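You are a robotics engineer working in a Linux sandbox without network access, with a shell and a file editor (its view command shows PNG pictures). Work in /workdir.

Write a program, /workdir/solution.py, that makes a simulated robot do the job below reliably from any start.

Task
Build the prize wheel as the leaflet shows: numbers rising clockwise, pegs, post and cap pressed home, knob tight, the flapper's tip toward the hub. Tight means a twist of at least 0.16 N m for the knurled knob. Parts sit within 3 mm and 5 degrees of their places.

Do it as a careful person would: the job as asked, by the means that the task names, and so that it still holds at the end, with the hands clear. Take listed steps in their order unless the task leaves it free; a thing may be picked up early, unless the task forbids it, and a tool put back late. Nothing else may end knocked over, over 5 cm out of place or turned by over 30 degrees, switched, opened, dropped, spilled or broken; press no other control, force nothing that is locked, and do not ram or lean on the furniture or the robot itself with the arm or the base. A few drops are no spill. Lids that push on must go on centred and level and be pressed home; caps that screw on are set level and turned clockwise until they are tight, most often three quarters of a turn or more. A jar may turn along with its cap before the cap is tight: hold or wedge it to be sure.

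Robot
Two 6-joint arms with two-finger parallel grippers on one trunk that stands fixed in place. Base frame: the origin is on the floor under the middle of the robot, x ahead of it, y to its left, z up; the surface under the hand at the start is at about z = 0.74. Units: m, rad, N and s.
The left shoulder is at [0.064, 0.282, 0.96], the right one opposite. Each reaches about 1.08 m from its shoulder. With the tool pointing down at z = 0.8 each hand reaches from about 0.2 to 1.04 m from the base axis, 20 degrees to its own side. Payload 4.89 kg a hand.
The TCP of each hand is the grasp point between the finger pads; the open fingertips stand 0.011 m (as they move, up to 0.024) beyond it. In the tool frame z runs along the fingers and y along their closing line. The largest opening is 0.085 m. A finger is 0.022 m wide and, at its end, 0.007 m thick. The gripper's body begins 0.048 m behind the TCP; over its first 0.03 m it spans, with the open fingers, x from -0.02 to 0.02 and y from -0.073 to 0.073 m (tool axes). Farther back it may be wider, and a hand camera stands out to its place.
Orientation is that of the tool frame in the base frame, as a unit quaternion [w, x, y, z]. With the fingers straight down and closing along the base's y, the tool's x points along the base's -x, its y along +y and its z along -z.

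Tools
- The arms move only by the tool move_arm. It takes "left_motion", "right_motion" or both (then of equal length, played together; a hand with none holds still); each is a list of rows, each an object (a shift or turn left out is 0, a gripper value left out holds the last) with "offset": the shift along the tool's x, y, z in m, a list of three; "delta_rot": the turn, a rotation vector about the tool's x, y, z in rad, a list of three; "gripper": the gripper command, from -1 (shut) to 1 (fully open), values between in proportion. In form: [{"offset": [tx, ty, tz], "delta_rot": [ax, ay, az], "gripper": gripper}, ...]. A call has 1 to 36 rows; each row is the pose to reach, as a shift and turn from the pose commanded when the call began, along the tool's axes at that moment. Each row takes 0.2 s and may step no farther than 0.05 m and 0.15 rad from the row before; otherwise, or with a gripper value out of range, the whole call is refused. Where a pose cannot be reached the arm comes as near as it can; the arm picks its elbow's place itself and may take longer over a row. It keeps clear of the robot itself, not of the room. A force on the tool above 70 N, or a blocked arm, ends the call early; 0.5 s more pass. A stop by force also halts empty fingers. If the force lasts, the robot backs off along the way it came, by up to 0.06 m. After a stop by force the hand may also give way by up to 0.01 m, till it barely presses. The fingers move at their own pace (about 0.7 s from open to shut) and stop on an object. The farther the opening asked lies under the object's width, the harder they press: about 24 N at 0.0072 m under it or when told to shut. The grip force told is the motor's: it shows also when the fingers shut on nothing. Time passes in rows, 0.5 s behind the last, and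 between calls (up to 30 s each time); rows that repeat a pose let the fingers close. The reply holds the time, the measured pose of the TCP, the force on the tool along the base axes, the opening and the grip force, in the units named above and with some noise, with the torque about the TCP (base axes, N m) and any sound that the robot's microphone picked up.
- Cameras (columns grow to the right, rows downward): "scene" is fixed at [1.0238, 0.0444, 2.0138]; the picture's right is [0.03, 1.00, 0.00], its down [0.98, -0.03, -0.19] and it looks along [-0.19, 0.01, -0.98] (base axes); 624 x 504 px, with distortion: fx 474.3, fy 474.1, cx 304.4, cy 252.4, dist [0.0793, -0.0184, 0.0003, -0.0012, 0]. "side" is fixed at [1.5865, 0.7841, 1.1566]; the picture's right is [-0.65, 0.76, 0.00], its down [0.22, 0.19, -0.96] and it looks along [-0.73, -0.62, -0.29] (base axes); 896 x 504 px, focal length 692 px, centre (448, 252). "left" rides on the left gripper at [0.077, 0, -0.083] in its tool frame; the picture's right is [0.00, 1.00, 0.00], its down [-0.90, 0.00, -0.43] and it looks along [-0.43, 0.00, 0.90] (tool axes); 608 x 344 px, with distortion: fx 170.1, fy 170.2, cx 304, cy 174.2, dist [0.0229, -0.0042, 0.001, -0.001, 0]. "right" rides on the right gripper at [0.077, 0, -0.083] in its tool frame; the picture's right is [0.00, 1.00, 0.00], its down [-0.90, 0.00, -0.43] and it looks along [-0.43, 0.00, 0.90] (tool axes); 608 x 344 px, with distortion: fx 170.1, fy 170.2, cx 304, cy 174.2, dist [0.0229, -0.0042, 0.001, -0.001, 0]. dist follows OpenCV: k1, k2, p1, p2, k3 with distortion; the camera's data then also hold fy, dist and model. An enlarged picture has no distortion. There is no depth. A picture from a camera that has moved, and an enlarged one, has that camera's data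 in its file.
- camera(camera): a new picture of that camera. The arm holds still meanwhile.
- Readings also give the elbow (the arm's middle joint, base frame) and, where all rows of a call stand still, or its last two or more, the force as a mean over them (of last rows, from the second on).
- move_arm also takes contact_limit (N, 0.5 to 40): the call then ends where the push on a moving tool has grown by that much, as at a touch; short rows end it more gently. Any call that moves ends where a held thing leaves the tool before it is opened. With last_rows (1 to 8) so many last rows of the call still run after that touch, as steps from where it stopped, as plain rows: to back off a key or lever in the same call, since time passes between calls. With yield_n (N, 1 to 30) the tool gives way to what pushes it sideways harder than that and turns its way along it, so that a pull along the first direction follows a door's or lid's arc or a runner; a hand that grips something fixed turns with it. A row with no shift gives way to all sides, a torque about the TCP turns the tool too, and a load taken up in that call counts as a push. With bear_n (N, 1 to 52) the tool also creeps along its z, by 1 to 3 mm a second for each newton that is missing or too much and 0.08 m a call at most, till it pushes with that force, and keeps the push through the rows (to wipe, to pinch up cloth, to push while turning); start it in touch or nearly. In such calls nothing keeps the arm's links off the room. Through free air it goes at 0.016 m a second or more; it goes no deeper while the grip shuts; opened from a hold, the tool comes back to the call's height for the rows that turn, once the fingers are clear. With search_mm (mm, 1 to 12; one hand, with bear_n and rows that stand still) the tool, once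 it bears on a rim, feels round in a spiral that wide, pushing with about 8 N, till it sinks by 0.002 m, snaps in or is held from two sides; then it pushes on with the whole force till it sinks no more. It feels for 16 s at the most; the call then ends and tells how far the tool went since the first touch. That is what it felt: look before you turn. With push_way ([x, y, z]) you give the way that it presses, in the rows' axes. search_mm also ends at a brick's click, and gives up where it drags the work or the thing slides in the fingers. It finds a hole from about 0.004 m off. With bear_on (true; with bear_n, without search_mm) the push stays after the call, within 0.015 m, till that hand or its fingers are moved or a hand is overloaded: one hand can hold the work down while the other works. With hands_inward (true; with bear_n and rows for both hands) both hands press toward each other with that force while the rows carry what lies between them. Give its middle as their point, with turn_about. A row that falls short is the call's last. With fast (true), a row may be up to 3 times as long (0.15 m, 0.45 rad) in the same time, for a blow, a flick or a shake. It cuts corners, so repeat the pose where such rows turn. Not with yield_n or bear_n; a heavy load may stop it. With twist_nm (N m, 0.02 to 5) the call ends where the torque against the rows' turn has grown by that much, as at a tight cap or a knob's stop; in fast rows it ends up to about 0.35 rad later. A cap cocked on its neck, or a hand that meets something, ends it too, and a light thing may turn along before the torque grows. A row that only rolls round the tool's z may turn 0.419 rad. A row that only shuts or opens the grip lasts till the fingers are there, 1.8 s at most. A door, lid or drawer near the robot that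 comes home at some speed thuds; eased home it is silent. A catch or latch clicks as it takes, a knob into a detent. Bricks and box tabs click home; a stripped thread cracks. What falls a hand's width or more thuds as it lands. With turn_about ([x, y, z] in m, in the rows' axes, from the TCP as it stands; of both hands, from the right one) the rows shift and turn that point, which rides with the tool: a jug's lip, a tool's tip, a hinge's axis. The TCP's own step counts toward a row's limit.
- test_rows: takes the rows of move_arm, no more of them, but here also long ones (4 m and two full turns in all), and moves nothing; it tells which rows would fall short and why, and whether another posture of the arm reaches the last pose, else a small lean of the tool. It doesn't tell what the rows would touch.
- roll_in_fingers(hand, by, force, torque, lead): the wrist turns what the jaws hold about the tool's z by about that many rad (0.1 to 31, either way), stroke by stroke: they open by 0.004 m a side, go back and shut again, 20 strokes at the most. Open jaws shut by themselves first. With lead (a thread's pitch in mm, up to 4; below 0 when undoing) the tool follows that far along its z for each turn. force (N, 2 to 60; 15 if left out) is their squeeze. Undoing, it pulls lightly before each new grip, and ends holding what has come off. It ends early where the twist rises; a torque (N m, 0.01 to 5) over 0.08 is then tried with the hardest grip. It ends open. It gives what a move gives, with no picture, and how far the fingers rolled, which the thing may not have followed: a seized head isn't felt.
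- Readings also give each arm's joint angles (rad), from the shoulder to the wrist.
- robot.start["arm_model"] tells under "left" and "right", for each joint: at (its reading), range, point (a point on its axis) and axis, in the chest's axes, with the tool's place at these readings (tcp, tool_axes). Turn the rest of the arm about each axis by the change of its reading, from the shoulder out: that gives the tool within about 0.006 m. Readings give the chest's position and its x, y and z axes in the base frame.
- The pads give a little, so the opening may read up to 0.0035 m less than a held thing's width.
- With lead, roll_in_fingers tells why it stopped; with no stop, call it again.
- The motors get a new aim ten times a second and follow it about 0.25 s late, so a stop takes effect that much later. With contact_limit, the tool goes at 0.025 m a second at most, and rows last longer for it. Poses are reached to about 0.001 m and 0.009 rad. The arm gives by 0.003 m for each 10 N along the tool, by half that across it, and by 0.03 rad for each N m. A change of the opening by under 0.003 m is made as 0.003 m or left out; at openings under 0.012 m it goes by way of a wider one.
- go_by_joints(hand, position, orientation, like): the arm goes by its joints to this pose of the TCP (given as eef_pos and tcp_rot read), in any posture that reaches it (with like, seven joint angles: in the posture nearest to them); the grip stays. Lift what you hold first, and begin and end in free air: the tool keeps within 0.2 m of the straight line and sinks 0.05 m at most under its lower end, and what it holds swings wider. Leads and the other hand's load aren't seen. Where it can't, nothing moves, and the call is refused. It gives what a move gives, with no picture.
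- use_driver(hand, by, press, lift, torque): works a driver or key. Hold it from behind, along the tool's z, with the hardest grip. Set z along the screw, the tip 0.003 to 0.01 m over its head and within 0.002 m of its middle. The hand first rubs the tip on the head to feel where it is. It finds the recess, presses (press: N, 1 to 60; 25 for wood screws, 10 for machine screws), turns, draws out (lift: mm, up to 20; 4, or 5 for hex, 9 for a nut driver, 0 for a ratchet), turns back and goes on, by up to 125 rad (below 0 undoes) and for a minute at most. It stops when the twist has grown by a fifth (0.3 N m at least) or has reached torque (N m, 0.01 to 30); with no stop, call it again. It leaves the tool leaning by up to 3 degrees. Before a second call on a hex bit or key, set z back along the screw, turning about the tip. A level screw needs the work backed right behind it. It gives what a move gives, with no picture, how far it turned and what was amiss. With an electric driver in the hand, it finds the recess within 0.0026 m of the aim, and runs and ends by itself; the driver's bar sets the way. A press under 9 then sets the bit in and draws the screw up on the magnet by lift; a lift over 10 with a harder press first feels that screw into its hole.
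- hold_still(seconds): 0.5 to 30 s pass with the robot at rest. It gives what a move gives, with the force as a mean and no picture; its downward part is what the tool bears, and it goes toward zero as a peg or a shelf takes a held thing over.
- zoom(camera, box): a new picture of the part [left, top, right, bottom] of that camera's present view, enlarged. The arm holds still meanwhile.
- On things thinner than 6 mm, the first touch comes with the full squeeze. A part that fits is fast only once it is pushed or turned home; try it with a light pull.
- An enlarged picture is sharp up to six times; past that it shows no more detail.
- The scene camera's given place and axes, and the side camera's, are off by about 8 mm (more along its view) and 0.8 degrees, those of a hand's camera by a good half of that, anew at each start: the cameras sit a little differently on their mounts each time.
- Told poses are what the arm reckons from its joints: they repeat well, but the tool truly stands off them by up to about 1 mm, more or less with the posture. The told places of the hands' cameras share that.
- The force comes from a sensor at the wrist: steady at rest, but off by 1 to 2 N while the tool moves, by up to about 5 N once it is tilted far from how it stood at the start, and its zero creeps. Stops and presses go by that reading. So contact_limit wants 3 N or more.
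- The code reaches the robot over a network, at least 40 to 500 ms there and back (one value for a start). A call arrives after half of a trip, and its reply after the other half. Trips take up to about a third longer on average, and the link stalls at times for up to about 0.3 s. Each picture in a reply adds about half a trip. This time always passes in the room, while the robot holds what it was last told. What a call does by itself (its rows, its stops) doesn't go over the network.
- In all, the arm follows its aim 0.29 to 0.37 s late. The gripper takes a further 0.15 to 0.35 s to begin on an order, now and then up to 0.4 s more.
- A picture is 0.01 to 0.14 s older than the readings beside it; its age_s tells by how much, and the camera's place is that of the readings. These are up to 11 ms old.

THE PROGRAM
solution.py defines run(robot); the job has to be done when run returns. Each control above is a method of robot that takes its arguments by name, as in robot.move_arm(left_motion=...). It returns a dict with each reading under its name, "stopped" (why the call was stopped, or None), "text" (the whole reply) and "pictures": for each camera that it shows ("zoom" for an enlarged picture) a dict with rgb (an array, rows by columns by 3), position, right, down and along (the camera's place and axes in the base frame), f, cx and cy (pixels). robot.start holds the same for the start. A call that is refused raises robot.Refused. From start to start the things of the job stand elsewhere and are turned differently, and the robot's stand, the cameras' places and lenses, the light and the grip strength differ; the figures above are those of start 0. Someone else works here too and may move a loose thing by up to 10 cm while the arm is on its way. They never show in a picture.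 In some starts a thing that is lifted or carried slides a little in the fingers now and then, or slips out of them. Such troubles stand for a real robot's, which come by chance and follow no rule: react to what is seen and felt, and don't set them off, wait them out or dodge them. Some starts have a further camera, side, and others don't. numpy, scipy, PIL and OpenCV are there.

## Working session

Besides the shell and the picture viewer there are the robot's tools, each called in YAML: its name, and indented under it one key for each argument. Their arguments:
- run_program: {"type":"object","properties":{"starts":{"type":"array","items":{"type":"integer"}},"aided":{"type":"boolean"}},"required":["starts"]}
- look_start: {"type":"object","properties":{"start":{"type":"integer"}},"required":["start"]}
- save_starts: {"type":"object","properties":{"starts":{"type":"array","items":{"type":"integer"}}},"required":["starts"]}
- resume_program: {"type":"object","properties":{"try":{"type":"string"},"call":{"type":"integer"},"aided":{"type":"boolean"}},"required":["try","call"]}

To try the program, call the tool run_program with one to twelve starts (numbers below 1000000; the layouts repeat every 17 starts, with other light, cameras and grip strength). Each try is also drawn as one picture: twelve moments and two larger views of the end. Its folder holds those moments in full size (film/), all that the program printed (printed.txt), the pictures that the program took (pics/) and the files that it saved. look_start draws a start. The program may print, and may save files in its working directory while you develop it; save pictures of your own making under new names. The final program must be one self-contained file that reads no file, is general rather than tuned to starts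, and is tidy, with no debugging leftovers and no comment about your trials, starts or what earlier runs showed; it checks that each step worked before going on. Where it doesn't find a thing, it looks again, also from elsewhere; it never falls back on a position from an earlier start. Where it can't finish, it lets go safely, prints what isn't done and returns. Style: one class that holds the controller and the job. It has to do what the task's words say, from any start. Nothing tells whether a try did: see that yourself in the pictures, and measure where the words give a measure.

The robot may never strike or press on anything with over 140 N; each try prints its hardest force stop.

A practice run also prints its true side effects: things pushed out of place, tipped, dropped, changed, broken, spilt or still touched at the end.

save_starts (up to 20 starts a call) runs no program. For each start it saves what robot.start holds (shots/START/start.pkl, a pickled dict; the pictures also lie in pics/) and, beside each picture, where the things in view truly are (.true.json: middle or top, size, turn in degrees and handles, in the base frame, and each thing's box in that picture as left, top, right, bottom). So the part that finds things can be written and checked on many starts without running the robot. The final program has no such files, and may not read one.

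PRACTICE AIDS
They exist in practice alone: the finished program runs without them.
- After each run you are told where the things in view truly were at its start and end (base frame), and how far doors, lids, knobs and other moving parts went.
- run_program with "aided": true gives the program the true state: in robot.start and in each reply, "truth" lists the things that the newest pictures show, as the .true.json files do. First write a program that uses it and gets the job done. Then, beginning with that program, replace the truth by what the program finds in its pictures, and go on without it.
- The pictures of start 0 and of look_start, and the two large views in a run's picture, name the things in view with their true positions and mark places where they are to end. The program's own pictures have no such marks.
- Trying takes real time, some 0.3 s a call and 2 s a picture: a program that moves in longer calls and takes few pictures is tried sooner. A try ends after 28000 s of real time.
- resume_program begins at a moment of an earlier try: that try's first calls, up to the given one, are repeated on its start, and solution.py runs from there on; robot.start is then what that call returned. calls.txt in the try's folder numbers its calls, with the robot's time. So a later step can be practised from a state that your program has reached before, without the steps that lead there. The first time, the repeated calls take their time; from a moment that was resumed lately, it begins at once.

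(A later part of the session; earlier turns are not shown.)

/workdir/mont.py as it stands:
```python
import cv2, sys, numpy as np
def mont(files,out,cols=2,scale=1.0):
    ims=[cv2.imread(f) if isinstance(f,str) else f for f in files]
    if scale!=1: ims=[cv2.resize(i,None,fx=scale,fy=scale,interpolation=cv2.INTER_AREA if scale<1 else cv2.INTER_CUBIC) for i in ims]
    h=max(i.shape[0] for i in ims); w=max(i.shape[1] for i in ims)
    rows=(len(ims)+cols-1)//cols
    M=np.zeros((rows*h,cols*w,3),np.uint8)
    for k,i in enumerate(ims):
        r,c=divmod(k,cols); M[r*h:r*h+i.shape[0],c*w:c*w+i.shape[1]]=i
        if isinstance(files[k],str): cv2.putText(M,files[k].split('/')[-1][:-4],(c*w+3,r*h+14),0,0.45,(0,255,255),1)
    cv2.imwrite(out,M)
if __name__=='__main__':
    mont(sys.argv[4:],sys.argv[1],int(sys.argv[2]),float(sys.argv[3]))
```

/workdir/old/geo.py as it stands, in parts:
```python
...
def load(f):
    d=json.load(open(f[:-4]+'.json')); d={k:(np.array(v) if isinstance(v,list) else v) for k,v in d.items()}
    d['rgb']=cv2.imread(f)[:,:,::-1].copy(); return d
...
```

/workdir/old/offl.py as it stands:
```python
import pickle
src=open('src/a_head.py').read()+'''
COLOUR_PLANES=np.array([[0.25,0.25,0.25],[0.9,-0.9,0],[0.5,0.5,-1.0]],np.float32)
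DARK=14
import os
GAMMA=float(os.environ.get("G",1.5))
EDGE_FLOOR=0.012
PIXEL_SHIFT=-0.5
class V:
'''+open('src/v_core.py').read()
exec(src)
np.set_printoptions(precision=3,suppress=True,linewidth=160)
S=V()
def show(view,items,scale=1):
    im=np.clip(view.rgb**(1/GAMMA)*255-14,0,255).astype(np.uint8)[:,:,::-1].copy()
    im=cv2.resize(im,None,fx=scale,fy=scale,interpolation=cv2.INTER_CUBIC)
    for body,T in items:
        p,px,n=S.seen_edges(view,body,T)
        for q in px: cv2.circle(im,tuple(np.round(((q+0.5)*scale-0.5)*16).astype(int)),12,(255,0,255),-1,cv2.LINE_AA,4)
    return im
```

```bash
cd /workdir; cat src/h_eye.py
```

```text
    # ------------------------------------------------------------ looking

    def snap(self, camera, box=None):
        reply = self.call("zoom", camera=camera, box=[float(b) for b in box]) if box else self.call("camera", camera=camera)
        view = self.view_of(reply["pictures"]["zoom" if box else camera])
        view.pose = view.told @ self.trim[camera]
        for hand in HANDS:
            view.arms += placed(fingers(self.width(hand)) if hand == camera else HAND, self.tool(hand))
        return view

    def look(self, camera, centre, radius):
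        """An enlarged view of what lies within a radius of a point."""
        lens = self.lens[camera]
        lens.pose = (self.tool(camera) @ self.mount[camera] if camera in HANDS else lens.told) @ self.trim[camera]
        around = self.project(lens, centre + radius * BEVELS)
        share = np.clip((np.ptp(around, axis=0) / lens.size).max(), 1 / 6, 1)
        corner = np.clip((around.min(0) + around.max(0) - share * lens.size) / 2, 0, (1 - share) * lens.size)
        return self.snap(camera, [*corner, *(corner + share * lens.size)])

    def overview(self, camera):
        """A camera's whole view and enlarged parts of it."""
        size = self.lens[camera].size
        return [self.snap(camera)] + [self.snap(camera, [*corner * size, *(corner + 0.4) * size])
                                      for corner in grid((0, 0.3, 0.6), (0, 0.3, 0.6))]

    def adjust(self, camera, views, found, spread):
        """Trims a camera so that all its views show the base at one pose. found: where each shows it now."""
        start, trim, amounts = self.things["base"].T, self.trim[camera], np.zeros(12)
        for reach in (30, 6, 4, 3, 2, 2):
            T, fits = nudged(start, (amounts * spread)[:6]), []
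            for view, guess in zip(views, found or [T] * len(views)):
                rows, miss, weight = self.edge_rows(view, BASE, guess, 3 if found else reach)
                axes, lever = view.pose[:3, :3], guess[:3, 3] - view.pose[:3, 3]
                by_camera = -np.c_[rows[:, :3] @ axes, (rows[:, 3:] + np.cross(lever, rows[:, :3])) @ axes]
                fits.append((np.c_[rows, by_camera] * spread, miss + rows @ twist_between(T, guess), weight * 0.3))
            rows, miss, weight = map(np.concatenate, zip(*fits))
            amounts += self.robust_step(rows, miss, weight, amounts, reach)
            self.trim[camera], found = trim @ nudged(np.eye(4), (amounts * spread)[6:]), None
            for view in views:
                view.pose = view.told @ self.trim[camera]
        self.set_thing("base", nudged(start, (amounts * spread)[:6]))
        support = np.mean((weight > 0) & (np.abs(miss) < 1.5)) if len(miss) else 0
        self.note("adjust", camera, support, twist_between(np.eye(4), self.trim[camera]) / MM, self.things["base"].T[:3, 3])
        if support < 0.4:
            raise Trouble(f"the {camera} camera doesn't show the base clearly")

    def vantages(self, hand, centre, distance, room):
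        """Roomy poses of the tool from which its camera sees a point, the easiest first."""
        tools = np.array([shift(*centre) @ turn(z=yaw) @ DOWN @ turn(x=side) @ turn(y=tilt) @ shift(-0.03, 0, -distance)
                          for yaw, side, tilt in grid(np.arange(0, 360, 20), (-15, 0, 15), (-25, -12, 0, 15)) * DEG])
        joints = self.joints_for(hand, tools)
        free = self.room(hand, tools, hand_spheres(OPEN), self.solids(), 2 * room).min(1) > room
        cost = np.abs(joints[:, 5]) + np.abs(joints[:, 3:5] - (0, np.pi / 2)).sum(1)
        able = np.flatnonzero(free & self.in_range(joints) & (joints[:, 2] > 0.4) & (np.abs(joints[:, 5]) < 2))
        return tools[able[cost[able].argsort()]]

    def calibrate(self, hand):
        """Finds how the hand's camera truly sits, from unlike views of the base."""
        tools = self.vantages(hand, self.things["base"].T[:3, 3] + 20 * MM * UP, 0.16, 40 * MM)
        if not len(tools):
            raise Trouble(f"the {hand} hand can't look at the base")
        chosen = [0]
        for _ in range(3):
            chosen.append(np.min([norm(rotvec(inverse(tools[k]) @ tools) * (2, 2, 1)) for k in chosen], 0).argmax())
        views, found = [], []
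        for k in sorted(chosen, key=lambda k: self.joints_for(hand, tools[k])[5]):
            self.travel(hand, tools[k], OPEN)
            T = self.things["base"].T
            view = self.look(hand, carry(T, np.array([25, 0, 20]) * MM), 0.13)
            view.screens = self.solids(["base"])
            T = self.match(view, BASE, T, 15 * MM if views else 45 * MM, 0.1, 12)[0]
            T, support = self.refine([view], BASE, T, np.diag([8 * MM] * 3 + [0.02] * 3), (8, 6, 4, 3, 2))
            self.note("calibrate", hand, support, T[:3, 3])
            if support > 0.4:
                views.append(view)
                found.append(T)
                self.set_thing("base", shift(*T[:2, 3], TABLE) @ turn(z=heading(T)))
        if len(views) < 3:
            raise Trouble(f"the {hand} camera doesn't find the base")
        self.adjust(hand, views, found, np.array([0.02, 0.02, 0, 0, 0, 0.1] + [5 * MM] * 3 + [0.01] * 3))

    def get_bearings(self):
        """Charts the table and brings all cameras into agreement about the base."""
        self.trim = dict.fromkeys(self.lens, np.eye(4))
        self.park()
        self.chart_things(self.overview("scene"), list(KINDS))
        for hand in HANDS:
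            if "base" not in self.things:
                self.chart_things(self.overview(hand), self.missing(KINDS))
        if "base" not in self.things:
            raise Trouble("the base isn't to be seen")
        seen = self.things["base"].T
        for hand in HANDS:
            self.calibrate(hand)
        self.park()
        close = self.look("scene", carry(seen, np.array([25, 0, 20]) * MM), 0.13)
        close.screens = self.solids(["base"])
        seen = self.match(close, BASE, seen, 25 * MM, 0.1, 12)[0]
        seen = self.refine([close], BASE, seen, np.diag([0.01, 0.01, 0.03, 0, 0, 0.05]), (8, 6, 4, 3, 2))[0]
        self.adjust("scene", [close], [seen], np.array([0] * 6 + [8 * MM, 8 * MM, 25 * MM] + [0.015] * 3))
        self.table = self.chart_things(self.overview("scene"), [name for name in KINDS if name != "base"]).limits
        self.seek()

    def missing(self, names):
        return [name for name in names if name not in self.things]

    def survey(self):
        """Finds the work and all loose parts anew."""
        self.park()
        self.find_work()
        self.chart_things(self.overview("scene"), [name for name in ("rack", *SEATS) if not self.fitted(name)], self.ghosts)
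        self.seek()

    def find_work(self):
        """Follows the base, with all that is on it, if it has been pushed away."""
        top = "wheel" if self.fitted("wheel") else "base"
        T = self.things[top].T
        view = self.look("scene", T[:3, 3], 0.24)
        view.screens = self.solids([top])
        found, support = self.match(view, KINDS[top].body, T, 0.11, steps=25)
        self.note("work", top, support, found)
        if support > 0.5 and norm((found - T)[:2, 3]) > 5 * MM:
            self.set_thing("base", shift(*(found - T)[:2, 3]) @ self.things["base"].T)
            view.screens = self.solids(["base"])
            self.set_thing("base", self.match(view, BASE, self.things["base"].T, 3 * MM, np.pi)[0])

    def look_down(self, centre, distance):
        """Brings the handier hand's camera over a point. Returns the hand, or None if none gets there."""
        for hand in sorted(HANDS, key=lambda hand: norm(self.tool(hand)[:3, 3] - centre)):
            tools = self.vantages(hand, centre, distance, 25 * MM)
            if len(tools):
                self.travel(hand, tools[self.chance.integers(min(len(tools), 1 + 8 * self.doubt))], OPEN)
                return hand
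        return None

    def seek(self):
        """Looks for missing things with the hand cameras: from afar, from around the base, and in their seats."""
        base = self.things["base"].T
        for spot in (*HANDS, *carry(base, np.c_[polar(0.2, np.arange(4) * 90 * DEG), np.zeros(4)])):
            if self.missing(KINDS):
                self.note("seek", self.missing(KINDS), spot)
                hand = spot if isinstance(spot, str) else self.look_down(spot, 0.2)
                if hand:
                    self.chart_things(self.overview(hand), self.missing(KINDS))
        for name in self.missing(self.due()):
            host, seats = self.seats(name)
            for seat in seats[::len(ROUND) if len(seats) >= len(ROUND) else 1]:
                hand = name not in self.things and self.look_down((self.things[host].T @ seat)[:3, 3], 0.12)
                if hand:
                    self.measure_seat(hand, name)
                    self.set_thing(name, self.things[host].T @ seat, seat)
                    if not self.sighted(hand, name, 0.65):
                        del self.things[name]

    def locate(self, view, name, slide):
        """Measures a thing that stands near its recorded pose. Returns whether the view shows it there."""
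        sort, T = KINDS[name], self.things[name].T
        view.screens = self.solids([name])
        guesses = [T]
        if name in PEGS and not self.fitted(name):
            middle = shift(*carry(T, np.array([0, 0, 20 * MM])))
            guesses = middle @ spins(4) @ inverse(middle) @ T
        swing = 0 if sort.turns == 1 or name == "rack" else 2.5 / sort.turns
        fits = [self.match(view, sort.body, guess, slide, swing) for guess in guesses]
        T, support = max(fits, key=lambda fit: fit[1])
        if name == "wheel":
            T = self.wheel_turn(view, T)
        self.note("locate", name, support, T, view)
        if support > 0.55:
            self.move_thing(name, T)
        return support > 0.55

    def wheel_turn(self, view, T):
        """The wheel's pose, turned so that ribs, segments and holes lie as the view shows them."""
        riders = [name for name in SEGMENTS + PEGS if self.fitted(name)]
        view.screens = self.solids(["wheel", *riders])
        face = joined(RIBS, MOUTHS, *[moved(KINDS[name].body, self.things[name].seat) for name in riders])
        spin = np.diag([0.5 * MM, 0.5 * MM, 0, 0, 0, 0.02])
        for _ in range(2):
            T = self.sweep(view, face, T, grid(*[[0]] * 5, span(30 * DEG, 0.5 * DEG)), 1.5)[0]
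            T = T @ turn(z=self.sectors_off(view, T) * 60 * DEG)
        T = self.refine([view], face, T, spin, (4, 3, 2))[0]
        return self.refine([view], shape([WHEEL.edges, MOUTHS.edges], WHEEL.cones, WHEEL.solids + face.solids), T, spin, (4, 3, 2))[0]

    def sectors_off(self, view, T):
        """By how many sectors the wheel is turned against T, as the segments' colours tell."""
        if not self.fitted(SEGMENTS[0]):
            return 0
        first = self.things[SEGMENTS[0]].seat @ shift(z=11 * MM)
        spots = np.array([carry(T @ spin @ first, grid((-18, 0, 18), (-18, 18), [0]) * MM) for spin in spins(6)])
        pixels = self.project(view, spots)
        shown = (pixels > 0).all(-1) & (pixels < view.size).all(-1)
        shown &= ~hidden(view.arms + view.screens, spots.reshape(-1, 3), view.pose[:3, 3]).reshape(shown.shape)
        if shown.any(1).sum() < 3:
            return 0
        hues = (np.log(self.sample(view.rgb, pixels)) @ TONE_PLANES.T)[shown][:, 1:] / GAMMA
        colours = np.array([COLOURS[KINDS[name if self.fitted(name) else "wheel"].colour][0][1:] for name in SEGMENTS])
        misses = [hues - colours[(k - np.nonzero(shown)[0]) % 6] for k in range(6)]
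        return int(np.argmin([norm(miss - np.median(miss, 0)).mean() + 0.04 * (k > 0) for k, miss in enumerate(misses)]))

    def middle(self, name):
        return carry(self.things[name].T, KINDS[name].corners.mean(0))

    def measure(self, hand, name):
        """Measures a loose part and the things next to it."""
        sort, centre = KINDS[name], self.middle(name)
        view = self.look(hand, centre, sort.radius + 25 * MM)
        if not self.locate(view, name, 14 * MM):
            self.ghosts.append(self.things[name].T[:3, 3])
            raise Trouble(f"the {name} isn't where it was")
        for other, thing in list(self.things.items()):
            near = gaps(thing.solids, centre[None], np.array([sort.radius]), 1.0)[0] < 25 * MM
            if near and other != name and thing.seat is None and other not in ("base", "leaflet", "post"):
                self.locate(view, other, 7 * MM)

    def measure_work(self, hand):
        """Measures where the base stands and how the wheel is turned on it."""
        base, top = self.things["base"].T, "wheel" if self.fitted("wheel") else "base"
        if not self.locate(self.look(hand, carry(base, np.array([20, 0, 30]) * MM), 0.125), top, 8 * MM):
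            raise Trouble(f"the {top} isn't where it was")
        T = self.things[top].T
        off = (T - base)[:2, 3]
        if top == "wheel" and norm(off) > WHEEL_PLAY:
            self.set_thing("base", shift(*off - WHEEL_PLAY * unit(off)) @ base)
            self.move_thing("wheel", T)

    def measure_seat(self, hand, name):
        """Measures the place that a part goes to. The held wheel hides its own."""
        if name != "wheel":
            self.measure_work(hand)
        if name == "post":
            base, arm = self.things["base"].T, shift(SOCKET * MM)
            self.locate(self.look(hand, carry(base @ arm, 15 * MM * UP), 35 * MM), "base", 4 * MM)
            socket = (self.things["base"].T @ arm)[:3, 3]
            self.set_thing("base", shift(*socket) @ turn(z=np.arctan2(*(socket - base[:3, 3])[1::-1])) @ inverse(arm))
        elif SEATS[name][0] == "post":
            self.locate(self.look(hand, self.middle("post"), 40 * MM), "post", 3 * MM)

    def fit_load(self, view, tool):
        """The held part's pose. It may have slid or swung between the pads since it was last seen."""
        body, T = KINDS[self.held.name].body, tool @ self.held.grip
        axes, pivot = tool[:3, :3].T, carry(tool, np.array([0, 0, fingertip(self.held.width) - 5 * MM]))
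        moves = np.block([[axes, 0 * axes], [np.cross(axes, T[:3, 3] - pivot), axes]])
        blur = max(0.6 * MM * view.f / norm(pivot - view.pose[:3, 3]), 1.5)
        fits = [(doubt, *self.refine([view], body, guess, moves * freedom)) for doubt, twists, freedom in SLIPS
                for guess in self.sweep(view, body, T, twists @ moves, blur)]
        vague = min(20 * MM / KINDS[self.held.name].radius, 1)  # a small part shows less of how it leans
        return max(fits, key=lambda fit: fit[2] - vague * fit[0] - 15 * norm((fit[1] - T)[:3, 3]))[1:]

    def measure_load(self):
        """Measures how the held part sits in the fingers."""
        hand, name = self.held.hand, self.held.name
        tool = self.tool(hand)
        view = self.look(hand, self.middle(name), 0.7 * KINDS[name].radius + 14 * MM)
        T, support = self.fit_load(view, tool)
        self.note("load", name, support, T, view, twist_between(self.held.grip, inverse(tool) @ T) / MM)
        if support < 0.45:
            raise Trouble(f"the {name} doesn't sit in the fingers as it should")
        self.held.grip = inverse(tool) @ T
        self.set_thing(name, T)

    def sighted(self, hand, name, least):
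        """Looks whether a part lies at its seat. A segment that lies awry there counts as loose again."""
        sort, T = KINDS[name], self.things[name].T
        view = self.look(hand, self.middle(name), sort.radius + 14 * MM)
        view.screens = self.solids([name])
        if name == "flapper":
            found, support = self.match(view, sort.body, T, 2 * MM, np.pi, 2)
        elif FITTINGS[name].home is None:
            found, support = self.match(view, sort.body, T, 6 * MM, 0.1 * (name in SEGMENTS))
        else:
            aside = span(2 * MM, 1 * MM)
            shifts = grid(aside, aside, np.arange(0, FITTINGS[name].entry, 0.5 * MM), [0], [0], [0])
            fits = [self.refine([view], sort.body, guess, np.diag([1 * MM] * 3 + [0.03, 0.03, 0]), (8, 6, 4, 3, 2))
                    for guess in self.sweep(view, sort.body, T, shifts, 3.0)]
            found, support = max(fits, key=lambda fit: fit[1])
        off = twist_between(T, found)
        self.note("inspect", name, support, found, view, twist_between(np.eye(4), inverse(T) @ found) / MM)
        if support > least and name == "flapper":
            self.move_thing(name, T @ turn(z=off[5]))
        elif support > least and name in SEGMENTS and (norm(off[:2]) > 2 * MM or abs(off[5]) > 2.5 * DEG):
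            self.set_thing(name, found)
        return support > least

    def review(self, names):
        """Takes a clear look at fitted parts. Those that aren't there count as missing."""
        hand = self.look_down(np.mean([self.middle(name) for name in names], 0), 0.12)
        if hand:
            self.measure_work(hand)
        for name in names:
            if not hand or not self.sighted(hand, name, 0.5):
                del self.things[name]
                self.home.discard(name)

    def inspect(self, hand, name):
        """Makes sure that a part that was let go is at its seat."""
        self.measure_work(hand)
        if name != "wheel" and not self.sighted(hand, name, 0.6):
            self.review([name])
        if name not in self.things:
            raise Trouble(f"the {name} isn't in its seat")
```

```bash
cd /workdir; cat view/g1.py; cat offl.py; cat t_plan.py; ls runs | tail -8; cat pr.sh
```

```text
import sys; sys.path.insert(0,'/workdir')
from offl import *
for run,st,names in (('027_start26','0064',['peg 1']),('027_start28','0077',['knob'])):
    S=state(f'runs/{run}/state{st}.pkl'); S.doubt=0
    L=S.things['leaflet'].T; print('leaflet',L[:3,3],heading(L@inverse(LEAN))/DEG, 'top edge',carry(L,np.array([(-297,y,0) for y in (-210,210)])*MM))
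    m=S.plan(names[0],aside=True); tool=m.part@m.hold.tool
    print(m.hand,m.cost,tool[:3,3],S.joints_for(m.hand,tool))
    for dz in (0,8,30):
        t=(shift(z=dz*MM)@tool)[None]
        c=S.arm_at(m.hand,S.joints_for(m.hand,t))[1][0]
        r=gaps(S.things['leaflet'].solids,c,ARM_SPHERES[:,4],0.2)*1000
        k=r.argsort()[:3]; print(dz,k,r[k],c[k[0]],ARM_SPHERES[k[0]])
    rr=S.room(m.hand,tool[None],hand_spheres(m.hold.span+6*MM),S.solids(names),0.05)[0]*1000; print('hand+arm min',rr.argsort()[:4],len(hand_spheres(0)),np.sort(rr)[:4])
S=state('runs/027_start26/state0064.pkl'); S.doubt=0
print(S.things['bearing'].T[:3,3], S.takes('bearing',S.things['bearing'].T,S.solids(['bearing']))[1].min(), S.plan_drag('bearing').cost)
import pickle,time,sys,glob
from mont import mont
exec(''.join(open(f).read() for f in sorted(glob.glob('/workdir/src/[a-y]_*.py'))))
class V(WheelBuilder):
    def __init__(self): self.things={}; self.notes=[]; self.held=None; self.doubt=0; self.table=None; self.chance=np.random.default_rng(0)
    def note(self,*a): self.notes.append(a)
np.set_printoptions(precision=3,suppress=True,linewidth=160)
def to8(im): return np.clip(np.maximum(im,0)**(1/GAMMA)*255-14,0,255).astype(np.uint8)[:,:,::-1].copy()
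def replay(f):
    keep,name,T,things,held,tools=pickle.load(open(f,'rb'))
    v=Record(**keep); v.rgb=v.rgb.astype(np.float32)
    S=V()
    for n,(t,seat) in things.items(): S.set_thing(n,t,seat)
    S.held=held and Record(**held); S.tools=tools
    return S,v,name,T
def draw(S,v,body,T,im=None,col=(255,0,255)):
    if im is None: im=to8(v.rgb)
    for p in S.seen_edges(v,body,T)[1]: cv2.circle(im,(int(p[0]*16),int(p[1]*16)),10,col,-1,cv2.LINE_AA,4)
    return im
def state(f):
    S=V(); d=pickle.load(open(f,'rb')); things=d.pop('things'); vars(S).update(d)
    for n,(T,seat) in things.items(): S.set_thing(n,T,seat)
    return S
def put(S,hand,T):
    S.reading[hand+'_eef_pos']=T[:3,3]; S.reading[hand+'_tcp_rot']=np.roll(Rotation.from_matrix(T[:3,:3]).as_quat(),1)
import json,os
def overviews(run):
    """[(camera, [pictures])] of each overview that a run took"""
    fs=sorted(glob.glob(f'runs/{run}/pics/*.json'),key=lambda f:int(os.path.basename(f).split('_')[0])); out=[]
    for k,f in enumerate(fs):
        n,c=os.path.basename(f)[:-5].split('_')
        if int(n)>0 and c!='zoom': out.append((c,fs[k:k+10]))
    return out
def views_of(S,cam,fs):
    vs=[]
    for f in fs:
        d=json.load(open(f)); d['rgb']=cv2.imread(f[:-5]+'.png')[:,:,::-1]
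        v=S.view_of(d); v.pose=v.told@S.trim[cam]
        if cam=='scene': v.arms=[x for h in HANDS for x in placed(HAND,PARKED[h])]
        else: v.arms=placed(fingers(OPEN),v.told@inverse(S.mount[cam]))
        vs.append(v)
    return vs
def chart_image(S,chart,z=2):
    im=np.clip(np.exp(chart.tones@np.linalg.inv(TONE_PLANES).T)*150,0,255).astype(np.uint8)[:,:,::-1].copy()
    im=cv2.resize(im,None,fx=z,fy=z,interpolation=cv2.INTER_CUBIC); eye=chart.views[0].pose[:3,3]
    for n,th in S.things.items():
        p,_=outline_of(KINDS[n].body,carry(inverse(th.T),eye)); p=carry(th.T,p); r=p-eye
        q=(eye[:2]+r[:,:2]*(eye[2]-CHART_LEVEL)/-r[:,2:]-CHART_CORNER)/CELL*z+0.5
        for a in q[::2]: cv2.circle(im,(int(a[1]*16),int(a[0]*16)),10,(255,0,255),-1,cv2.LINE_AA,4)
    return im
from offl import *
for s in map(int,sys.argv[1:]) if len(sys.argv)>1 else range(17):
    S=V()
    G=pickle.load(open(f'survey/layout{s}.pkl','rb'))
    for n,T in G.items(): S.set_thing(n,T)
    b=G['base'][:2,3]; S.table=np.array([[b[0]-0.42,b[1]-0.58],[b[0]+0.4,b[1]+0.6]])
    out=[];t0=time.time()
    def show(m):
        n=m.name
        if hasattr(m,'step'): return n[:3]+n[-1]+':%sDRAG(%.2f,%.2f)/%.1f'%(m.hand[0].upper(),*m.step[:2,3],m.cost)
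        return n[:3]+n[-1]+':%s%+d%s/%.1f'%(m.hand[0].upper(),round(m.hold.tilt/DEG),'~'*m.hold.rough,m.cost)+('>(%.2f,%.2f)'%tuple(m.place[:2,3]) if hasattr(m,'place') else 'T%d'%round(m.turn/DEG) if m.turn else '')
    for names in STEPS:
        for k in range(30):
            loose=[n for n in names if not S.fitted(n)]
            if not loose: break
            try: m=S.choose(loose)
            except Trouble:
                n=loose[0]; out.append('NONE-%s(%.2f,%.2f)'%(n,*S.things[n].T[:2,3])); S.set_thing(n,S.things[SEATS[n][0]].T@S.seats(n)[1][0],S.seats(n)[1][0]); continue
            n=m.name
            if m.cost>1.5: out.append(('EARLY ' if n not in names else '')+show(m))
            if hasattr(m,'step'): S.set_thing(n,m.step@S.things[n].T); continue
            if hasattr(m,'place'): S.set_thing(n,m.place); continue
            host=SEATS[n][0]
            if m.turn: S.move_thing(host,S.things[host].T@turn(z=m.turn))
            seat=m.seat if n!='post' else SEATS[n][1][0]
            S.set_thing(n,S.things[host].T@seat,seat)
    print(s,'%.0fs'%(time.time()-t0),' '.join(out),flush=True)
023_start21
024_start21
025_start21
026_start21
027_start25
027_start26
027_start27
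027_start28
#!/bin/bash
# ./pr.sh RUNDIRPREFIX [width] [regex]
cat runs/$1*/printed.txt | grep -v '^ *$' | grep -v 'stop: stopped in row .* hand): the force on the tool changed' | grep -v '^    \|^  File\|^== checkpoint' | grep -E "${3:-.}" | cut -c1-${2:-200}
```

```bash
cd /workdir; cat src/e_fit.py src/f_find.py
```

```text
    # ------------------------------------------------------------ fitting shapes to pictures

    @staticmethod
    def view_of(picture):
        """A picture as a pinhole view with smooth, nearly linear colours."""
        rgb, f = np.asarray(picture["rgb"], np.uint8), float(picture["f"])
        if picture.get("dist") is not None:
            K = np.array([[f, 0, picture["cx"]], [0, picture.get("fy", f), picture["cy"]], [0, 0, 1]])
            rgb = cv2.undistort(rgb, K, np.asarray(picture["dist"], float), None, K * [[1], [f / K[1, 1]], [1]])
        rgb = cv2.GaussianBlur(((rgb.astype(np.float32) + DARK) / 255) ** GAMMA, (0, 0), 0.8)
        axes = Rotation.from_matrix(np.array([picture["right"], picture["down"], picture["along"]]).T)
        told = pose(picture["position"], axes.as_matrix())
        centre = np.array([picture["cx"], picture["cy"] * f / picture.get("fy", f)]) + PIXEL_SHIFT
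        return Record(rgb=rgb, told=told, pose=told, f=f, centre=centre, size=np.array(rgb.shape[1::-1]),
                      arms=[], screens=[])

    @staticmethod
    def project(view, points):
        local = (points - view.pose[:3, 3]) @ view.pose[:3, :3]
        return view.centre + view.f * local[..., :2] / np.maximum(local[..., 2:], 1e-3)

    @staticmethod
    def sample(image, pixels):
        flat = np.asarray(pixels, np.float32).reshape(-1, 2)
        square = np.resize(flat, (len(flat) // 512 + 1, 512, 2))
        values = cv2.remap(image, square, None, cv2.INTER_LINEAR, borderMode=cv2.BORDER_REPLICATE)
        return values.reshape(-1, *image.shape[2:])[:len(flat)].reshape(*pixels.shape[:-1], *image.shape[2:])

    def seen_edges(self, view, body, T):
        """The shape's edge points that the view should show, their pixels and edge normals."""
        eye = view.pose[:3, 3]
        points, tangents = outline_of(body, carry(inverse(T), eye))
        points, tangents = carry(T, points), tangents @ T[:3, :3].T
        pixels = self.project(view, points)
        keep = (pixels > 4).all(1) & (pixels < view.size - 5).all(1)
        keep[keep] = ~hidden(view.screens, points[keep], eye)
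        keep[keep] = ~hidden(view.arms, eye + 1.4 * (points[keep] - eye), eye)  # also before the fingers' own edges
        points, pixels = points[keep], pixels[keep]
        along = unit(self.project(view, points + tangents[keep] * 1e-4) - pixels)
        return points, pixels, along[:, ::-1] * (1, -1)

    def edge_rows(self, view, body, T, reach):
        """How a twist of the shape moves its edges, how far the picture's lie off them, and their weights."""
        points, pixels, normals = self.seen_edges(view, body, T)
        if len(points) < 12:
            return np.zeros((0, 6)), np.zeros(0), np.zeros(0)
        steps = np.arange(-reach - 2, reach + 3)
        line = pixels[:, None] + normals[:, None] * steps[:, None]
        along = normals[:, None, ::-1] * (1, -1)
        profile = sum(self.sample(view.rgb, line + along * k) for k in (-1.5, 0, 1.5))
        profile = profile / profile.mean(1, keepdims=True) @ COLOUR_PLANES.T / GAMMA
        slope = norm(profile[:, 2:] - profile[:, :-2]) / 2
        before, middle, after = slope[:, :-2], slope[:, 1:-1], slope[:, 2:]
        peak = (middle >= before) & (middle > after) & (middle > EDGE_FLOOR)
        merit = peak * np.sqrt(middle) * np.exp(-0.5 * (steps[2:-2] / (0.7 * reach)) ** 2)
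        index = np.arange(len(points)), merit.argmax(1)
        a, b, c = before[index], middle[index], after[index]
        miss = steps[2:-2][index[1]] + 0.5 * (a - c) / np.minimum(a - 2 * b + c, -1e-9)
        weight = peak[index] * b / (b + 2 * EDGE_FLOOR)
        local = (points - view.pose[:3, 3]) @ view.pose[:3, :3]
        pull = np.c_[normals, -(normals * local[:, :2]).sum(1) / local[:, 2]] * view.f / local[:, 2:]
        pull = pull @ view.pose[:3, :3].T
        return np.c_[pull, np.cross(points - T[:3, 3], pull)], np.where(peak[index], miss, 0), weight

    @staticmethod
    def robust_step(rows, miss, weight, amounts, reach):
        """The change of the amounts, each likely within one, that best explains the misses."""
        step = np.zeros(len(amounts))
        for _ in range(4):
            w = weight / (1 + ((miss - rows @ step) / (0.4 * reach)) ** 2)
            step = np.linalg.solve(rows.T @ (rows * w[:, None]) + np.eye(len(step)), rows.T @ (w * miss) - amounts)
        return step

    def refine(self, views, body, T, freedom, reaches=(6, 4, 3, 2, 2)):
        """Fits the shape's pose to the edges. The rows of freedom are the likely twists.

        Returns the pose and how well the pictures bear it out, from 0 to 1."""
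        amounts, start, support = np.zeros(len(freedom)), T, 0.0
        for reach in reaches:
            rows, miss, weight = map(np.concatenate, zip(*[self.edge_rows(v, body, T, reach) for v in views]))
            if not len(rows):
                return start, 0.0
            rows = rows @ freedom.T
            step = self.robust_step(rows, miss, weight * min(1, 60 * len(views) / len(rows)), amounts, reach)
            amounts += step
            T = nudged(start, amounts @ freedom)
            support = float(np.mean(np.minimum(1.5 * weight, 1) * (np.abs(miss - rows @ step) < 1.5)))
        return T, support

    def sweep(self, view, body, T, twists, blur):
        """A few of T's twisted copies: those whose outlines lie on the strongest edges, the best first."""
        points, _, normals = self.seen_edges(view, body, T)
        if len(points) < 12:
            return [T]
        pick = slice(None, None, len(points) // 120 + 1)
        arms, normals = points[pick] - T[:3, 3], normals[pick]
        turns = Rotation.from_rotvec(twists[:, 3:]).as_matrix()
        pixels = self.project(view, arms @ turns.transpose(0, 2, 1) + (T[:3, 3] + twists[:, :3])[:, None])
        smooth = np.log(cv2.GaussianBlur(view.rgb, (0, 0), blur)) @ COLOUR_PLANES.T / GAMMA
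        jump = norm(self.sample(smooth, pixels + normals * blur) - self.sample(smooth, pixels - normals * blur))
        merit, best = (jump / (jump + 0.15)).mean(1), []
        while len(best) < 4 and merit.max() > 0:
            best.append(merit.argmax())
            merit[norm(pixels - pixels[best[-1]]).mean(1) < 2.5 * blur] = 0
        return [nudged(T, twists[k]) for k in best] or [T]

    def contrast(self, view, body, T):
        """How sharply the colour changes across the shape's edges, from 0 to 1."""
        _, pixels, normals = self.seen_edges(view, body, T)
        inner, outer = (np.log(self.sample(view.rgb, pixels + side * normals)) for side in (-1.5, 1.5))
        jump = norm((outer - inner) @ COLOUR_PLANES.T) / GAMMA
        return float((jump / (jump + 0.1)).sum() / max(len(jump), 12))

    def match(self, view, body, T, slide, swing=0.0, steps=8):
        """Finds a shape that stands within slide and swing of T, at T's height."""
        scale = view.f / norm(T[:3, 3] - view.pose[:3, 3])
        step = max(slide / steps, 1.5 / scale)
        angles = span(swing, step / norm(body.edges[:, :3]).max())
        twists = grid(span(slide, step), span(slide, step), [0], [0], [0], angles)
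        T = self.sweep(view, body, T, twists, max(0.7 * step * scale, 1.2))[0]
        freedom = np.diag([4 * MM, 4 * MM, 0.3 * MM, 0, 0, 0.1 if swing else 0])
        return self.refine([view], body, T, freedom, (int(1.5 * step * scale) + 1, 4, 3, 2, 2))

    # ------------------------------------------------------------ finding things on the table

    def chart(self, views):
        """The table from above: each cell's colour against that of the bare table around it."""
        cells = np.c_[grid(*map(np.arange, CHART_SIZE)) * CELL + CHART_CORNER, np.full(np.prod(CHART_SIZE), CHART_LEVEL)]
        total = np.zeros((*CHART_SIZE, 4), np.float32)
        for view in views:
            pixels = self.project(view, cells).reshape(*CHART_SIZE, 2).astype(np.float32)
            weight = np.clip(np.minimum(pixels, view.size - 1 - pixels).min(-1), 0, 99).astype(np.float32)
            weight *= (view.f / norm(cells - view.pose[:3, 3]).reshape(CHART_SIZE) * MM) ** 4
            weight[self.shadow(view.arms, view.pose[:3, 3], 3)] = 0
            total += np.dstack([cv2.remap(view.rgb, pixels, None, cv2.INTER_LINEAR), weight > 0]) * weight[..., None]
        shown = total[..., 3] > 0
        light = np.log(np.maximum(total[..., :3], 1e-15) / np.maximum(total[..., 3:], 1e-12)) / GAMMA
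        smooth = cv2.GaussianBlur(light, (0, 0), 0.8)
        slope = np.hypot(cv2.Sobel(smooth, -1, 1, 0), cv2.Sobel(smooth, -1, 0, 1)).max(-1) / 8
        flat = cv2.morphologyEx(np.uint8(shown & (slope < 0.02)), cv2.MORPH_OPEN, np.ones((5, 5), np.uint8))
        limits = self.table if self.table is not None else self.extent(self.largest(flat))
        top = ((cells[:, :2] >= limits[0]) & (cells[:, :2] < limits[1])).all(1).reshape(CHART_SIZE)
        bare = self.largest(flat & top)
        known = np.dstack([light, np.ones(CHART_SIZE, np.float32)]) * bare[..., None] + (0, 0, 0, 1e-9)
        around = cv2.GaussianBlur(known, (0, 0), 6) + 0.02 * cv2.GaussianBlur(known, (0, 0), 20) \
            + 1e-4 * known.mean((0, 1))
        return Record(tones=(light - around[..., :3] / around[..., 3:]) @ TONE_PLANES.T, free=top & shown,
                      views=views, limits=limits)

    @staticmethod
    def extent(bare):
        """The near and far corners of the table top."""
        limits = [np.flatnonzero(count >= 0.4 * count.max())[[0, -1]] for count in
                  (np.ptp(np.where(bare, k, k[bare].mean()), axis=1 - a) * (bare.mean(1 - a) > 0.1)
                   for a, k in enumerate(np.indices(CHART_SIZE)[::-1]))]
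        return np.array(limits).T * CELL + CHART_CORNER

    @staticmethod
    def largest(mask):
        _, labels, sizes, _ = cv2.connectedComponentsWithStats(np.uint8(mask), connectivity=4)
        return labels == 1 + np.r_[sizes[1:, cv2.CC_STAT_AREA], 0].argmax()

    @staticmethod
    def shadow(solids, eye, border=0):
        """The chart's cells that the solids cover, as seen from the eye."""
        mask = np.zeros(CHART_SIZE, np.uint8)
        for s in solids:
            rays = s.corners - eye
            flat = eye[:2] + rays[:, :2] * (eye[2] - CHART_LEVEL) / np.maximum(-rays[:, 2:], 0.01)
            cells = np.int32(np.round(8 * (flat - CHART_CORNER)[:, ::-1] / CELL))
            cv2.fillConvexPoly(mask, cv2.convexHull(np.ascontiguousarray(cells)), 1, shift=3)
        return cv2.dilate(mask, np.ones((2 * border + 1,) * 2, np.uint8)) > 0

    @staticmethod
    def likeness(tones, colour):
        middle, spread = COLOURS[colour]
        return np.float32(1 / (1 + (((tones - middle) / spread) ** 2).sum(-1) ** 2))

    def spots(self, chart, sort):
        """The free places whose colours best fill the sort's outline and end there: poses and merits."""
        like = self.likeness(chart.tones, sort.colour) * chart.free
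        solids = placed(sort.body.solids, sort.rest)
        half = int(sort.radius / CELL) + 6
        patch = cv2.boxFilter(like, -1, (half, half))
        rows, columns = np.nonzero(patch >= 0.2 * patch.max())
        first = np.maximum([rows.min() - half, columns.min() - half], 0)
        like, taken = (np.float32(a[first[0]:rows.max() + half, first[1]:columns.max() + half]) for a in (like, ~chart.free))
        best, angles = np.zeros_like(like), np.zeros_like(like)
        for spin in spins(sort.turns):
            inside = np.zeros((2 * half + 1,) * 2, np.uint8)
            for s in placed(solids, spin):
                cells = np.int32(np.round(8 * (s.corners[:, 1::-1] / CELL + half)))
                cv2.fillConvexPoly(inside, cv2.convexHull(np.ascontiguousarray(cells)), 1, shift=3)
            border = cv2.dilate(inside, np.ones((7, 7), np.uint8)) - inside
            kernel = np.float32(inside / inside.sum() - 0.7 * border / border.sum())
            merit = cv2.filter2D(like, -1, kernel, borderType=cv2.BORDER_CONSTANT) \
                - cv2.filter2D(taken, -1, np.float32(0.3 * border / border.sum()))
            angles[merit > best], best = heading(spin), np.maximum(merit, best)
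        found = []
        while len(found) < (8 if sort.turns == 1 else 3) and best.max() > 0.12:
            _, merit, _, cell = cv2.minMaxLoc(best)
            place = shift(*(CHART_CORNER + (first + cell[::-1]) * CELL), TABLE)
            found.append((place @ turn(z=angles[cell[::-1]]) @ sort.rest, merit))
            cv2.circle(best, cell, half - 3, 0, -1)
        return found

    def spot_leaflet(self, chart):
        """The leaflet's foot is the straight edge that its bluish paper turns toward the base."""
        paper = np.uint8((chart.tones[..., 1:].sum(-1) < -0.06) & chart.free)
        for change, size in ((cv2.MORPH_OPEN, 2), (cv2.MORPH_CLOSE, 5)):
            paper = cv2.morphologyEx(paper, change, np.ones((size, size), np.uint8))
        outline = cv2.findContours(np.uint8(self.largest(paper)), cv2.RETR_EXTERNAL, cv2.CHAIN_APPROX_NONE)[0]
        points = np.vstack(outline or [np.zeros((1, 1, 2))])[:, 0, ::-1] * CELL + CHART_CORNER
        facing = np.arctan2(*(self.things["base"].T[:2, 3] - points.mean(0))[::-1])
        lines = []
        for angle in facing + span(40 * DEG, 0.5 * DEG):
            ahead = points @ polar(1, angle)
            lines += [(angle, points[np.abs(ahead - level) < 3 * MM]) for level in ahead.max() - np.arange(40) * CELL]
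        angle, foot = max(lines, key=lambda line: len(line[1]))
        middle = np.percentile(foot, (2, 98), axis=0).mean(0)
        return shift(*middle, TABLE) @ turn(z=angle) @ LEAN, len(foot) * CELL / 0.42

    def best_view(self, views, T, radius):
        """The most enlarged view that shows this much around T, else the one that shows the most."""
        def worth(view):
            pixel, scale = self.project(view, T[:3, 3]), view.f / norm(T[:3, 3] - view.pose[:3, 3])
            room = np.minimum(pixel, view.size - pixel).min() / scale
            return min(room, radius), round(np.log(scale), 1), room
        return max(views, key=worth)

    def find(self, chart, name, ghosts):
        """Looks for a thing in the free part of the chart, but not at the ghosts. Returns its pose, or None."""
        sort = KINDS[name]
        guesses = [self.spot_leaflet(chart)] if name == "leaflet" else self.spots(chart, sort)
        if name == "post" and "rack" in self.things:
            guesses = [(self.things["rack"].T @ shift(end * POST_IN_RACK * MM, 0, 15 * MM), 0.6) for end in (-1, 1)]
        if name in PEGS:
            guesses += [(T @ shift(z=40 * MM) @ turn(x=np.pi), merit) for T, merit in guesses]
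        fits = [(1.35 + 0.35 * min(17 * MM / sort.radius, 1), None)]  # shadows pass for small things more easily
        for T, merit in guesses:
            view = self.best_view(chart.views, T, min(sort.radius, 0.22))
            view.screens = self.solids(without=[name])
            slide = np.clip(0.15 * sort.radius, 3 * MM, 9 * MM)
            T, support = self.match(view, sort.body, T, slide, 0 if sort.turns == 1 else 2.5 / sort.turns)
            support += self.contrast(view, sort.body, T)
            self.note("find", name, merit, support, T)
            if all(norm(ghost - T[:3, 3]) > 6 * MM for ghost in ghosts):
                fits.append((support + 0.5 * merit, T))
        return max(fits, key=lambda fit: fit[0])[1]

    def chart_things(self, views, names, ghosts=()):
        """Finds the named things, the large ones first, beside all others. Returns the chart."""
        chart = self.chart(views)
        for name in names:
            self.things.pop(name, None)
        for name in [None] + [name for name in KINDS if name in names]:
            T = name and self.find(chart, name, ghosts)
            if T is not None:
                self.set_thing(name, T)
            for eye in {tuple(view.pose[:3, 3]) for view in views}:
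                chart.free &= ~self.shadow(self.solids(), np.array(eye), 1)
        return chart
```

```bash
cd /workdir; python3 view/g1.py; ls runs/027_start26 | grep -v '^v\|^state' ; ls runs/027_start26/film; python3 - <<'E'
import json,glob
for f in glob.glob('/workdir/shots/9/pics/*scene*.true.json'):
    d=json.load(open(f))
    for t in (d if isinstance(d,list) else d.get('things',d)):
        print({k:v for k,v in t.items() if k!='box'})
E
```

```text
leaflet [ 0.609 -0.12   0.74 ] -0.06015314650898879 top edge [[ 0.461 -0.33   0.997]
 [ 0.461  0.09   0.997]]
right 4.669092063059356 [ 1.011 -0.13   0.765] [ 0.09   1.298  0.824 -0.741  1.283  2.841]
0 [10  9  8] [6.909 8.206 9.621] [ 0.455 -0.239  1.074] [1.    0.    0.145 0.    0.066]
8 [10  9  8] [11.763 13.06  14.476] [ 0.453 -0.239  1.08 ] [1.    0.    0.145 0.    0.066]
30 [10  9  8] [24.478 25.776 27.191] [ 0.449 -0.239  1.094] [1.    0.    0.145 0.    0.066]
hand+arm min [100  99  98  97] 90 [ 6.909  8.206  9.621 21.041]
leaflet [ 0.625 -0.118  0.74 ] 2.646862640038493 top edge [[ 0.486 -0.335  0.997]
 [ 0.467  0.085  0.997]]
right 4.682562686304954 [ 1.007 -0.093  0.768] [ 0.132  1.315  0.782 -0.746  1.298  2.858]
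0 [11 12  8] [4.334 5.907 6.41 ] [ 0.5   -0.354  1.048] [1.    0.1   0.007 0.    0.05 ]
8 [12 11  8] [ 7.876  8.624 11.863] [ 0.533 -0.35   1.034] [1.    0.2   0.007 0.    0.05 ]
30 [12 11  8] [12.896 21.127 26.424] [ 0.529 -0.35   1.05 ] [1.    0.2   0.007 0.    0.05 ]
hand+arm min [101 102  98  99] 90 [4.334 5.907 6.41  6.617]
[ 1.046 -0.058  0.74 ] inf inf
calls.txt
film
film.png
pics
printed.txt
solution.py
00_0s.png
01_39s.png
02_60s.png
03_92s.png
04_115s.png
05_143s.png
06_177s.png
07_208s.png
08_237s.png
09_283s.png
10_326s.png
11_384s.png
{'name': 'thrust bearing', 'centre': [0.991, -0.019, 0.745], 'size': [0.048, 0.048, 0.01], 'yaw': -81.0, 'tilt': 0, 'foot_top_z': [0.74, 0.75]}
{'name': 'wooden wheel', 'centre': [0.918, -0.498, 0.752], 'size': [0.236, 0.235, 0.024], 'yaw': -18.0, 'tilt': 0, 'foot_top_z': [0.74, 0.764]}
{'name': 'red segment', 'centre': [0.826, 0.111, 0.746], 'size': [0.095, 0.053, 0.012], 'yaw': -89.0, 'tilt': 0, 'foot_top_z': [0.74, 0.752]}
{'name': 'yellow segment', 'centre': [0.668, 0.29, 0.746], 'size': [0.095, 0.053, 0.012], 'yaw': -16.0, 'tilt': 0, 'foot_top_z': [0.74, 0.752]}
{'name': 'green segment', 'centre': [0.845, 0.319, 0.746], 'size': [0.095, 0.053, 0.012], 'yaw': 87.0, 'tilt': 0, 'foot_top_z': [0.74, 0.752]}
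{'name': 'white segment', 'centre': [1.039, 0.219, 0.746], 'size': [0.095, 0.053, 0.012], 'yaw': -9.0, 'tilt': 0, 'foot_top_z': [0.74, 0.752]}
{'name': 'blue segment', 'centre': [0.964, 0.07, 0.746], 'size': [0.095, 0.053, 0.012], 'yaw': -172.0, 'tilt': 0, 'foot_top_z': [0.74, 0.752]}
{'name': 'orange segment', 'centre': [0.933, 0.198, 0.746], 'size': [0.095, 0.053, 0.012], 'yaw': 106.0, 'tilt': 0, 'foot_top_z': [0.74, 0.752]}
{'name': 'hub cover', 'centre': [0.666, -0.574, 0.748], 'size': [0.11, 0.11, 0.016], 'yaw': 56.0, 'tilt': 0, 'foot_top_z': [0.74, 0.756]}
{'name': 'red flapper', 'centre': [0.72, 0.162, 0.745], 'size': [0.05, 0.021, 0.01], 'yaw': -40.0, 'tilt': 0, 'foot_top_z': [0.74, 0.75]}
{'name': 'brass peg', 'centre': [0.738, -0.269, 0.745], 'size': [0.01, 0.01, 0.036], 'yaw': -112.0, 'tilt': 90, 'foot_top_z': [0.74, 0.75]}
{'name': 'brass peg', 'centre': [0.654, -0.453, 0.745], 'size': [0.01, 0.01, 0.036], 'yaw': -113.0, 'tilt': 90, 'foot_top_z': [0.74, 0.75]}
{'name': 'brass peg', 'centre': [0.667, -0.371, 0.745], 'size': [0.01, 0.01, 0.036], 'yaw': 85.0, 'tilt': 90, 'foot_top_z': [0.74, 0.75]}
{'name': 'brass peg', 'centre': [0.593, -0.464, 0.745], 'size': [0.01, 0.01, 0.036], 'yaw': -94.0, 'tilt': 90, 'foot_top_z': [0.74, 0.75]}
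{'name': 'brass peg', 'centre': [1.02, -0.126, 0.745], 'size': [0.01, 0.01, 0.036], 'yaw': 44.0, 'tilt': 90, 'foot_top_z': [0.74, 0.75]}
{'name': 'brass peg', 'centre': [0.645, -0.238, 0.745], 'size': [0.01, 0.01, 0.036], 'yaw': 133.0, 'tilt': 90, 'foot_top_z': [0.739, 0.751]}
```

```bash
cd /workdir; ./pr.sh 027_start26 170 | head -70
```

```text
[14 22s] calibrate left 0.9733 [ 839.77 -139.69  737.22]
[16 24s] calibrate left 0.9394 [ 838.93 -140.82  738.34]
[18 29s] calibrate left 0.9612 [ 841.13 -141.61  738.2 ]
[20 33s] calibrate left 0.9152 [ 842.1  -139.06  737.88]
[20 33s] adjust left 0.9493 [ 2.2   0.65 -2.28  1.41 -4.   -2.08] [ 840.32 -139.89  740.  ]
[24 44s] calibrate right 0.9246 [ 841.87 -137.3   737.88]
[26 48s] calibrate right 0.8932 [ 842.21 -142.09  738.09]
[28 52s] calibrate right 0.9335 [ 839.04 -142.94  738.31]
[30 56s] calibrate right 0.9283 [ 836.15 -140.52  738.32]
[30 56s] adjust right 0.916 [ 0.3  -1.79 -2.99 -4.35  8.38  3.57] [ 839.64 -139.94  740.  ]
[33 61s] adjust scene 0.918 [ -2.71  -5.64  -2.87 -15.27   3.33   4.44] [ 839.64 -139.94  740.  ]
[43 61s] plan bearing left  tilt -35 w48 cost 0.9 turn 0 
[45 77s] locate bearing 0.9271 (990.4 -18.5 -0.2 h0.0 t0.0) v001
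[47 80s] at grasp [ 0.39  0.75  0.26  0.31 -0.66  4.34] [-0.3  0.8  0.2]
[48 82s] grip 0 0.048 [0.2 1.  1.5]
Setback: the fingers missed the bearing.
[54 93s] work base 0.9024 (839.6 -140.0 0.0 h90.1 t0.0)
[64 93s] plan peg 1 right rough tilt 45 w10 cost 4.7 turn 0 [ 0.63 -0.36]
[67 110s] locate peg 1 0.9711 (1006.3 -137.6 4.8 h43.7 t90.0) v002
[69 113s] at grasp [ 0.29  0.09  7.65 -0.89 -3.77  1.2 ] [-0.2  0.2  0. ]
Setback: the fingers met something at the peg 1.
[73 122s] work base 0.888 (839.6 -140.0 -0.0 h90.1 t0.0)
[83 122s] plan peg 1 right rough tilt 45 w10 cost 5.0 turn 0 [ 0.56 -0.63]
[86 138s] locate peg 1 0.9638 (1006.3 -137.7 4.8 h43.7 t90.0) v003
[88 141s] at grasp [ 0.39  0.64  6.75 -1.5  -5.82 -1.6 ] [ 0.  -0.5 -0.3]
Setback: the fingers met something at the peg 1.
[92 150s] work base 0.8904 (839.6 -140.0 0.0 h90.1 t0.0)
[102 150s] plan peg 1 right rough tilt 45 w10 cost 5.6 turn 0 [ 0.55 -0.62]
[105 167s] locate peg 1 0.9745 (1006.3 -137.5 4.8 h43.7 t90.0) v004
[107 170s] at grasp [ 0.41 -0.3   5.74 -4.05 -1.86  1.49] [0.1 0.3 0.2]
Setback: the fingers met something at the peg 1.
[111 179s] work base 0.9035 (839.6 -140.0 -0.0 h90.1 t0.0)
[121 179s] plan peg 1 right rough tilt 45 w10 cost 5.6 turn 0 [ 0.54 -0.66]
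[124 196s] locate peg 1 0.952 (1006.6 -137.4 4.8 h43.8 t90.0) v005
[126 199s] at grasp [ 0.04 -0.19  5.35 -4.66 -3.91 -1.82] [-0.3  0.4 -0.5]
Setback: the fingers met something at the peg 1.
[130 208s] work base 0.9022 (839.6 -140.0 -0.0 h90.1 t0.0)
[140 208s] plan peg 1 right rough tilt 45 w10 cost 6.5 turn 0 [ 0.56 -0.63]
[143 225s] locate peg 1 0.9805 (1006.2 -137.5 4.8 h43.7 t90.0) v006
[145 228s] at grasp [ 0.83  0.12  5.34  1.04 -5.2  -2.47] [0.2 0.1 0.6]
Setback: the fingers met something at the peg 1.
[149 237s] work base 0.8819 (839.6 -140.0 -0.0 h90.1 t0.0)
[159 237s] plan peg 1 right rough tilt 45 w10 cost 6.5 turn 0 [ 0.56 -0.64]
[162 256s] locate peg 1 0.9667 (1006.1 -137.5 4.8 h43.7 t90.0) v007
[164 259s] at grasp [ 0.43 -0.02  4.55  3.28 -6.54 -2.83] [-0.3  0.3  0.8]
Setback: the fingers met something at the peg 1.
[168 268s] work base 0.8889 (839.6 -140.0 -0.0 h90.1 t0.0)
[178 268s] plan peg 1 right rough tilt 45 w10 cost 6.6 turn 0 [ 0.53 -0.62]
[181 285s] locate peg 1 0.9516 (1006.1 -137.7 4.8 h43.7 t90.0) v008
[183 288s] at grasp [ 0.77  0.55  4.86  1.67 -9.63  3.58] [ 0.2 -0.2  0.1]
Setback: the fingers met something at the peg 1.
[187 297s] work base 0.8841 (839.6 -140.0 -0.0 h90.1 t0.0)
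[197 297s] plan peg 1 right rough tilt 45 w10 cost 7.3 turn 0 [ 0.54 -0.62]
[200 314s] locate peg 1 0.9752 (1006.4 -137.7 4.8 h43.7 t90.0) v009
[202 317s] at grasp [ 0.    0.24  4.05  4.64 -8.91 -2.67] [0.  0.  0.1]
Setback: the fingers met something at the peg 1.
[206 326s] work base 0.8815 (839.6 -140.0 -0.0 h90.1 t0.0)
[216 326s] plan peg 1 right rough tilt 45 w10 cost 7.4 turn 0 [ 0.74 -0.39]
[219 343s] locate peg 1 0.9626 (1006.2 -137.7 4.8 h43.7 t90.0) v010
[221 346s] at grasp [  1.32   0.27   4.86  -0.86 -10.26   4.48] [-0.3 -0.3  0.5]
Setback: the fingers met something at the peg 1.
[225 355s] work base 0.8949 (839.6 -140.0 -0.0 h90.1 t0.0)
[235 355s] plan peg 1 right rough tilt 45 w10 cost 8.3 turn 0 [ 0.55 -0.62]
[238 372s] locate peg 1 0.9807 (1006.3 -137.5 4.8 h43.8 t90.0) v011
[240 375s] at grasp [ 1.25 -0.12  4.25  0.63 -9.89  0.02] [ 0.  -0.3  0.1]
Setback: the fingers met something at the peg 1.
Not done: bearing, wheel, segment 1, segment 2, segment 3, segment 4, segment 5, segment 6, peg 1, peg 2, peg 3, peg 4, peg 5, peg 6, cover, knob, post, flapper, cap.
real 456 s, 243 calls
```

```bash
cd /workdir; ls runs/027_start26/pics | head -20; python3 - <<'E'
import cv2
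for f in ('runs/027_start26/film/06_177s.png','runs/027_start26/film.png'):
    print(cv2.imread(f).shape)
E
ls shots shots/9/pics shots/11/pics
```

```text
000_left.json
000_left.png
000_right.json
000_right.png
000_scene.json
000_scene.png
000_side.json
000_side.png
002_scene.json
002_scene.png
003_zoom.json
003_zoom.png
004_zoom.json
004_zoom.png
005_zoom.json
005_zoom.png
006_zoom.json
006_zoom.png
007_zoom.json
007_zoom.png
(400, 640, 3)
(1000, 1280, 3)
shots:
0
1
10
11
12
13
14
15
16
2
3
4
5
6
7
8
9

shots/11/pics:
000_left.json
000_left.png
000_left.true.json
000_right.json
000_right.png
000_right.true.json
000_scene.json
000_scene.png
000_scene.true.json
000_side.json
000_side.png
000_side.true.json

shots/9/pics:
000_left.json
000_left.png
000_left.true.json
000_right.json
000_right.png
000_right.true.json
000_scene.json
000_scene.png
000_scene.true.json
000_side.json
000_side.png
000_side.true.json
```

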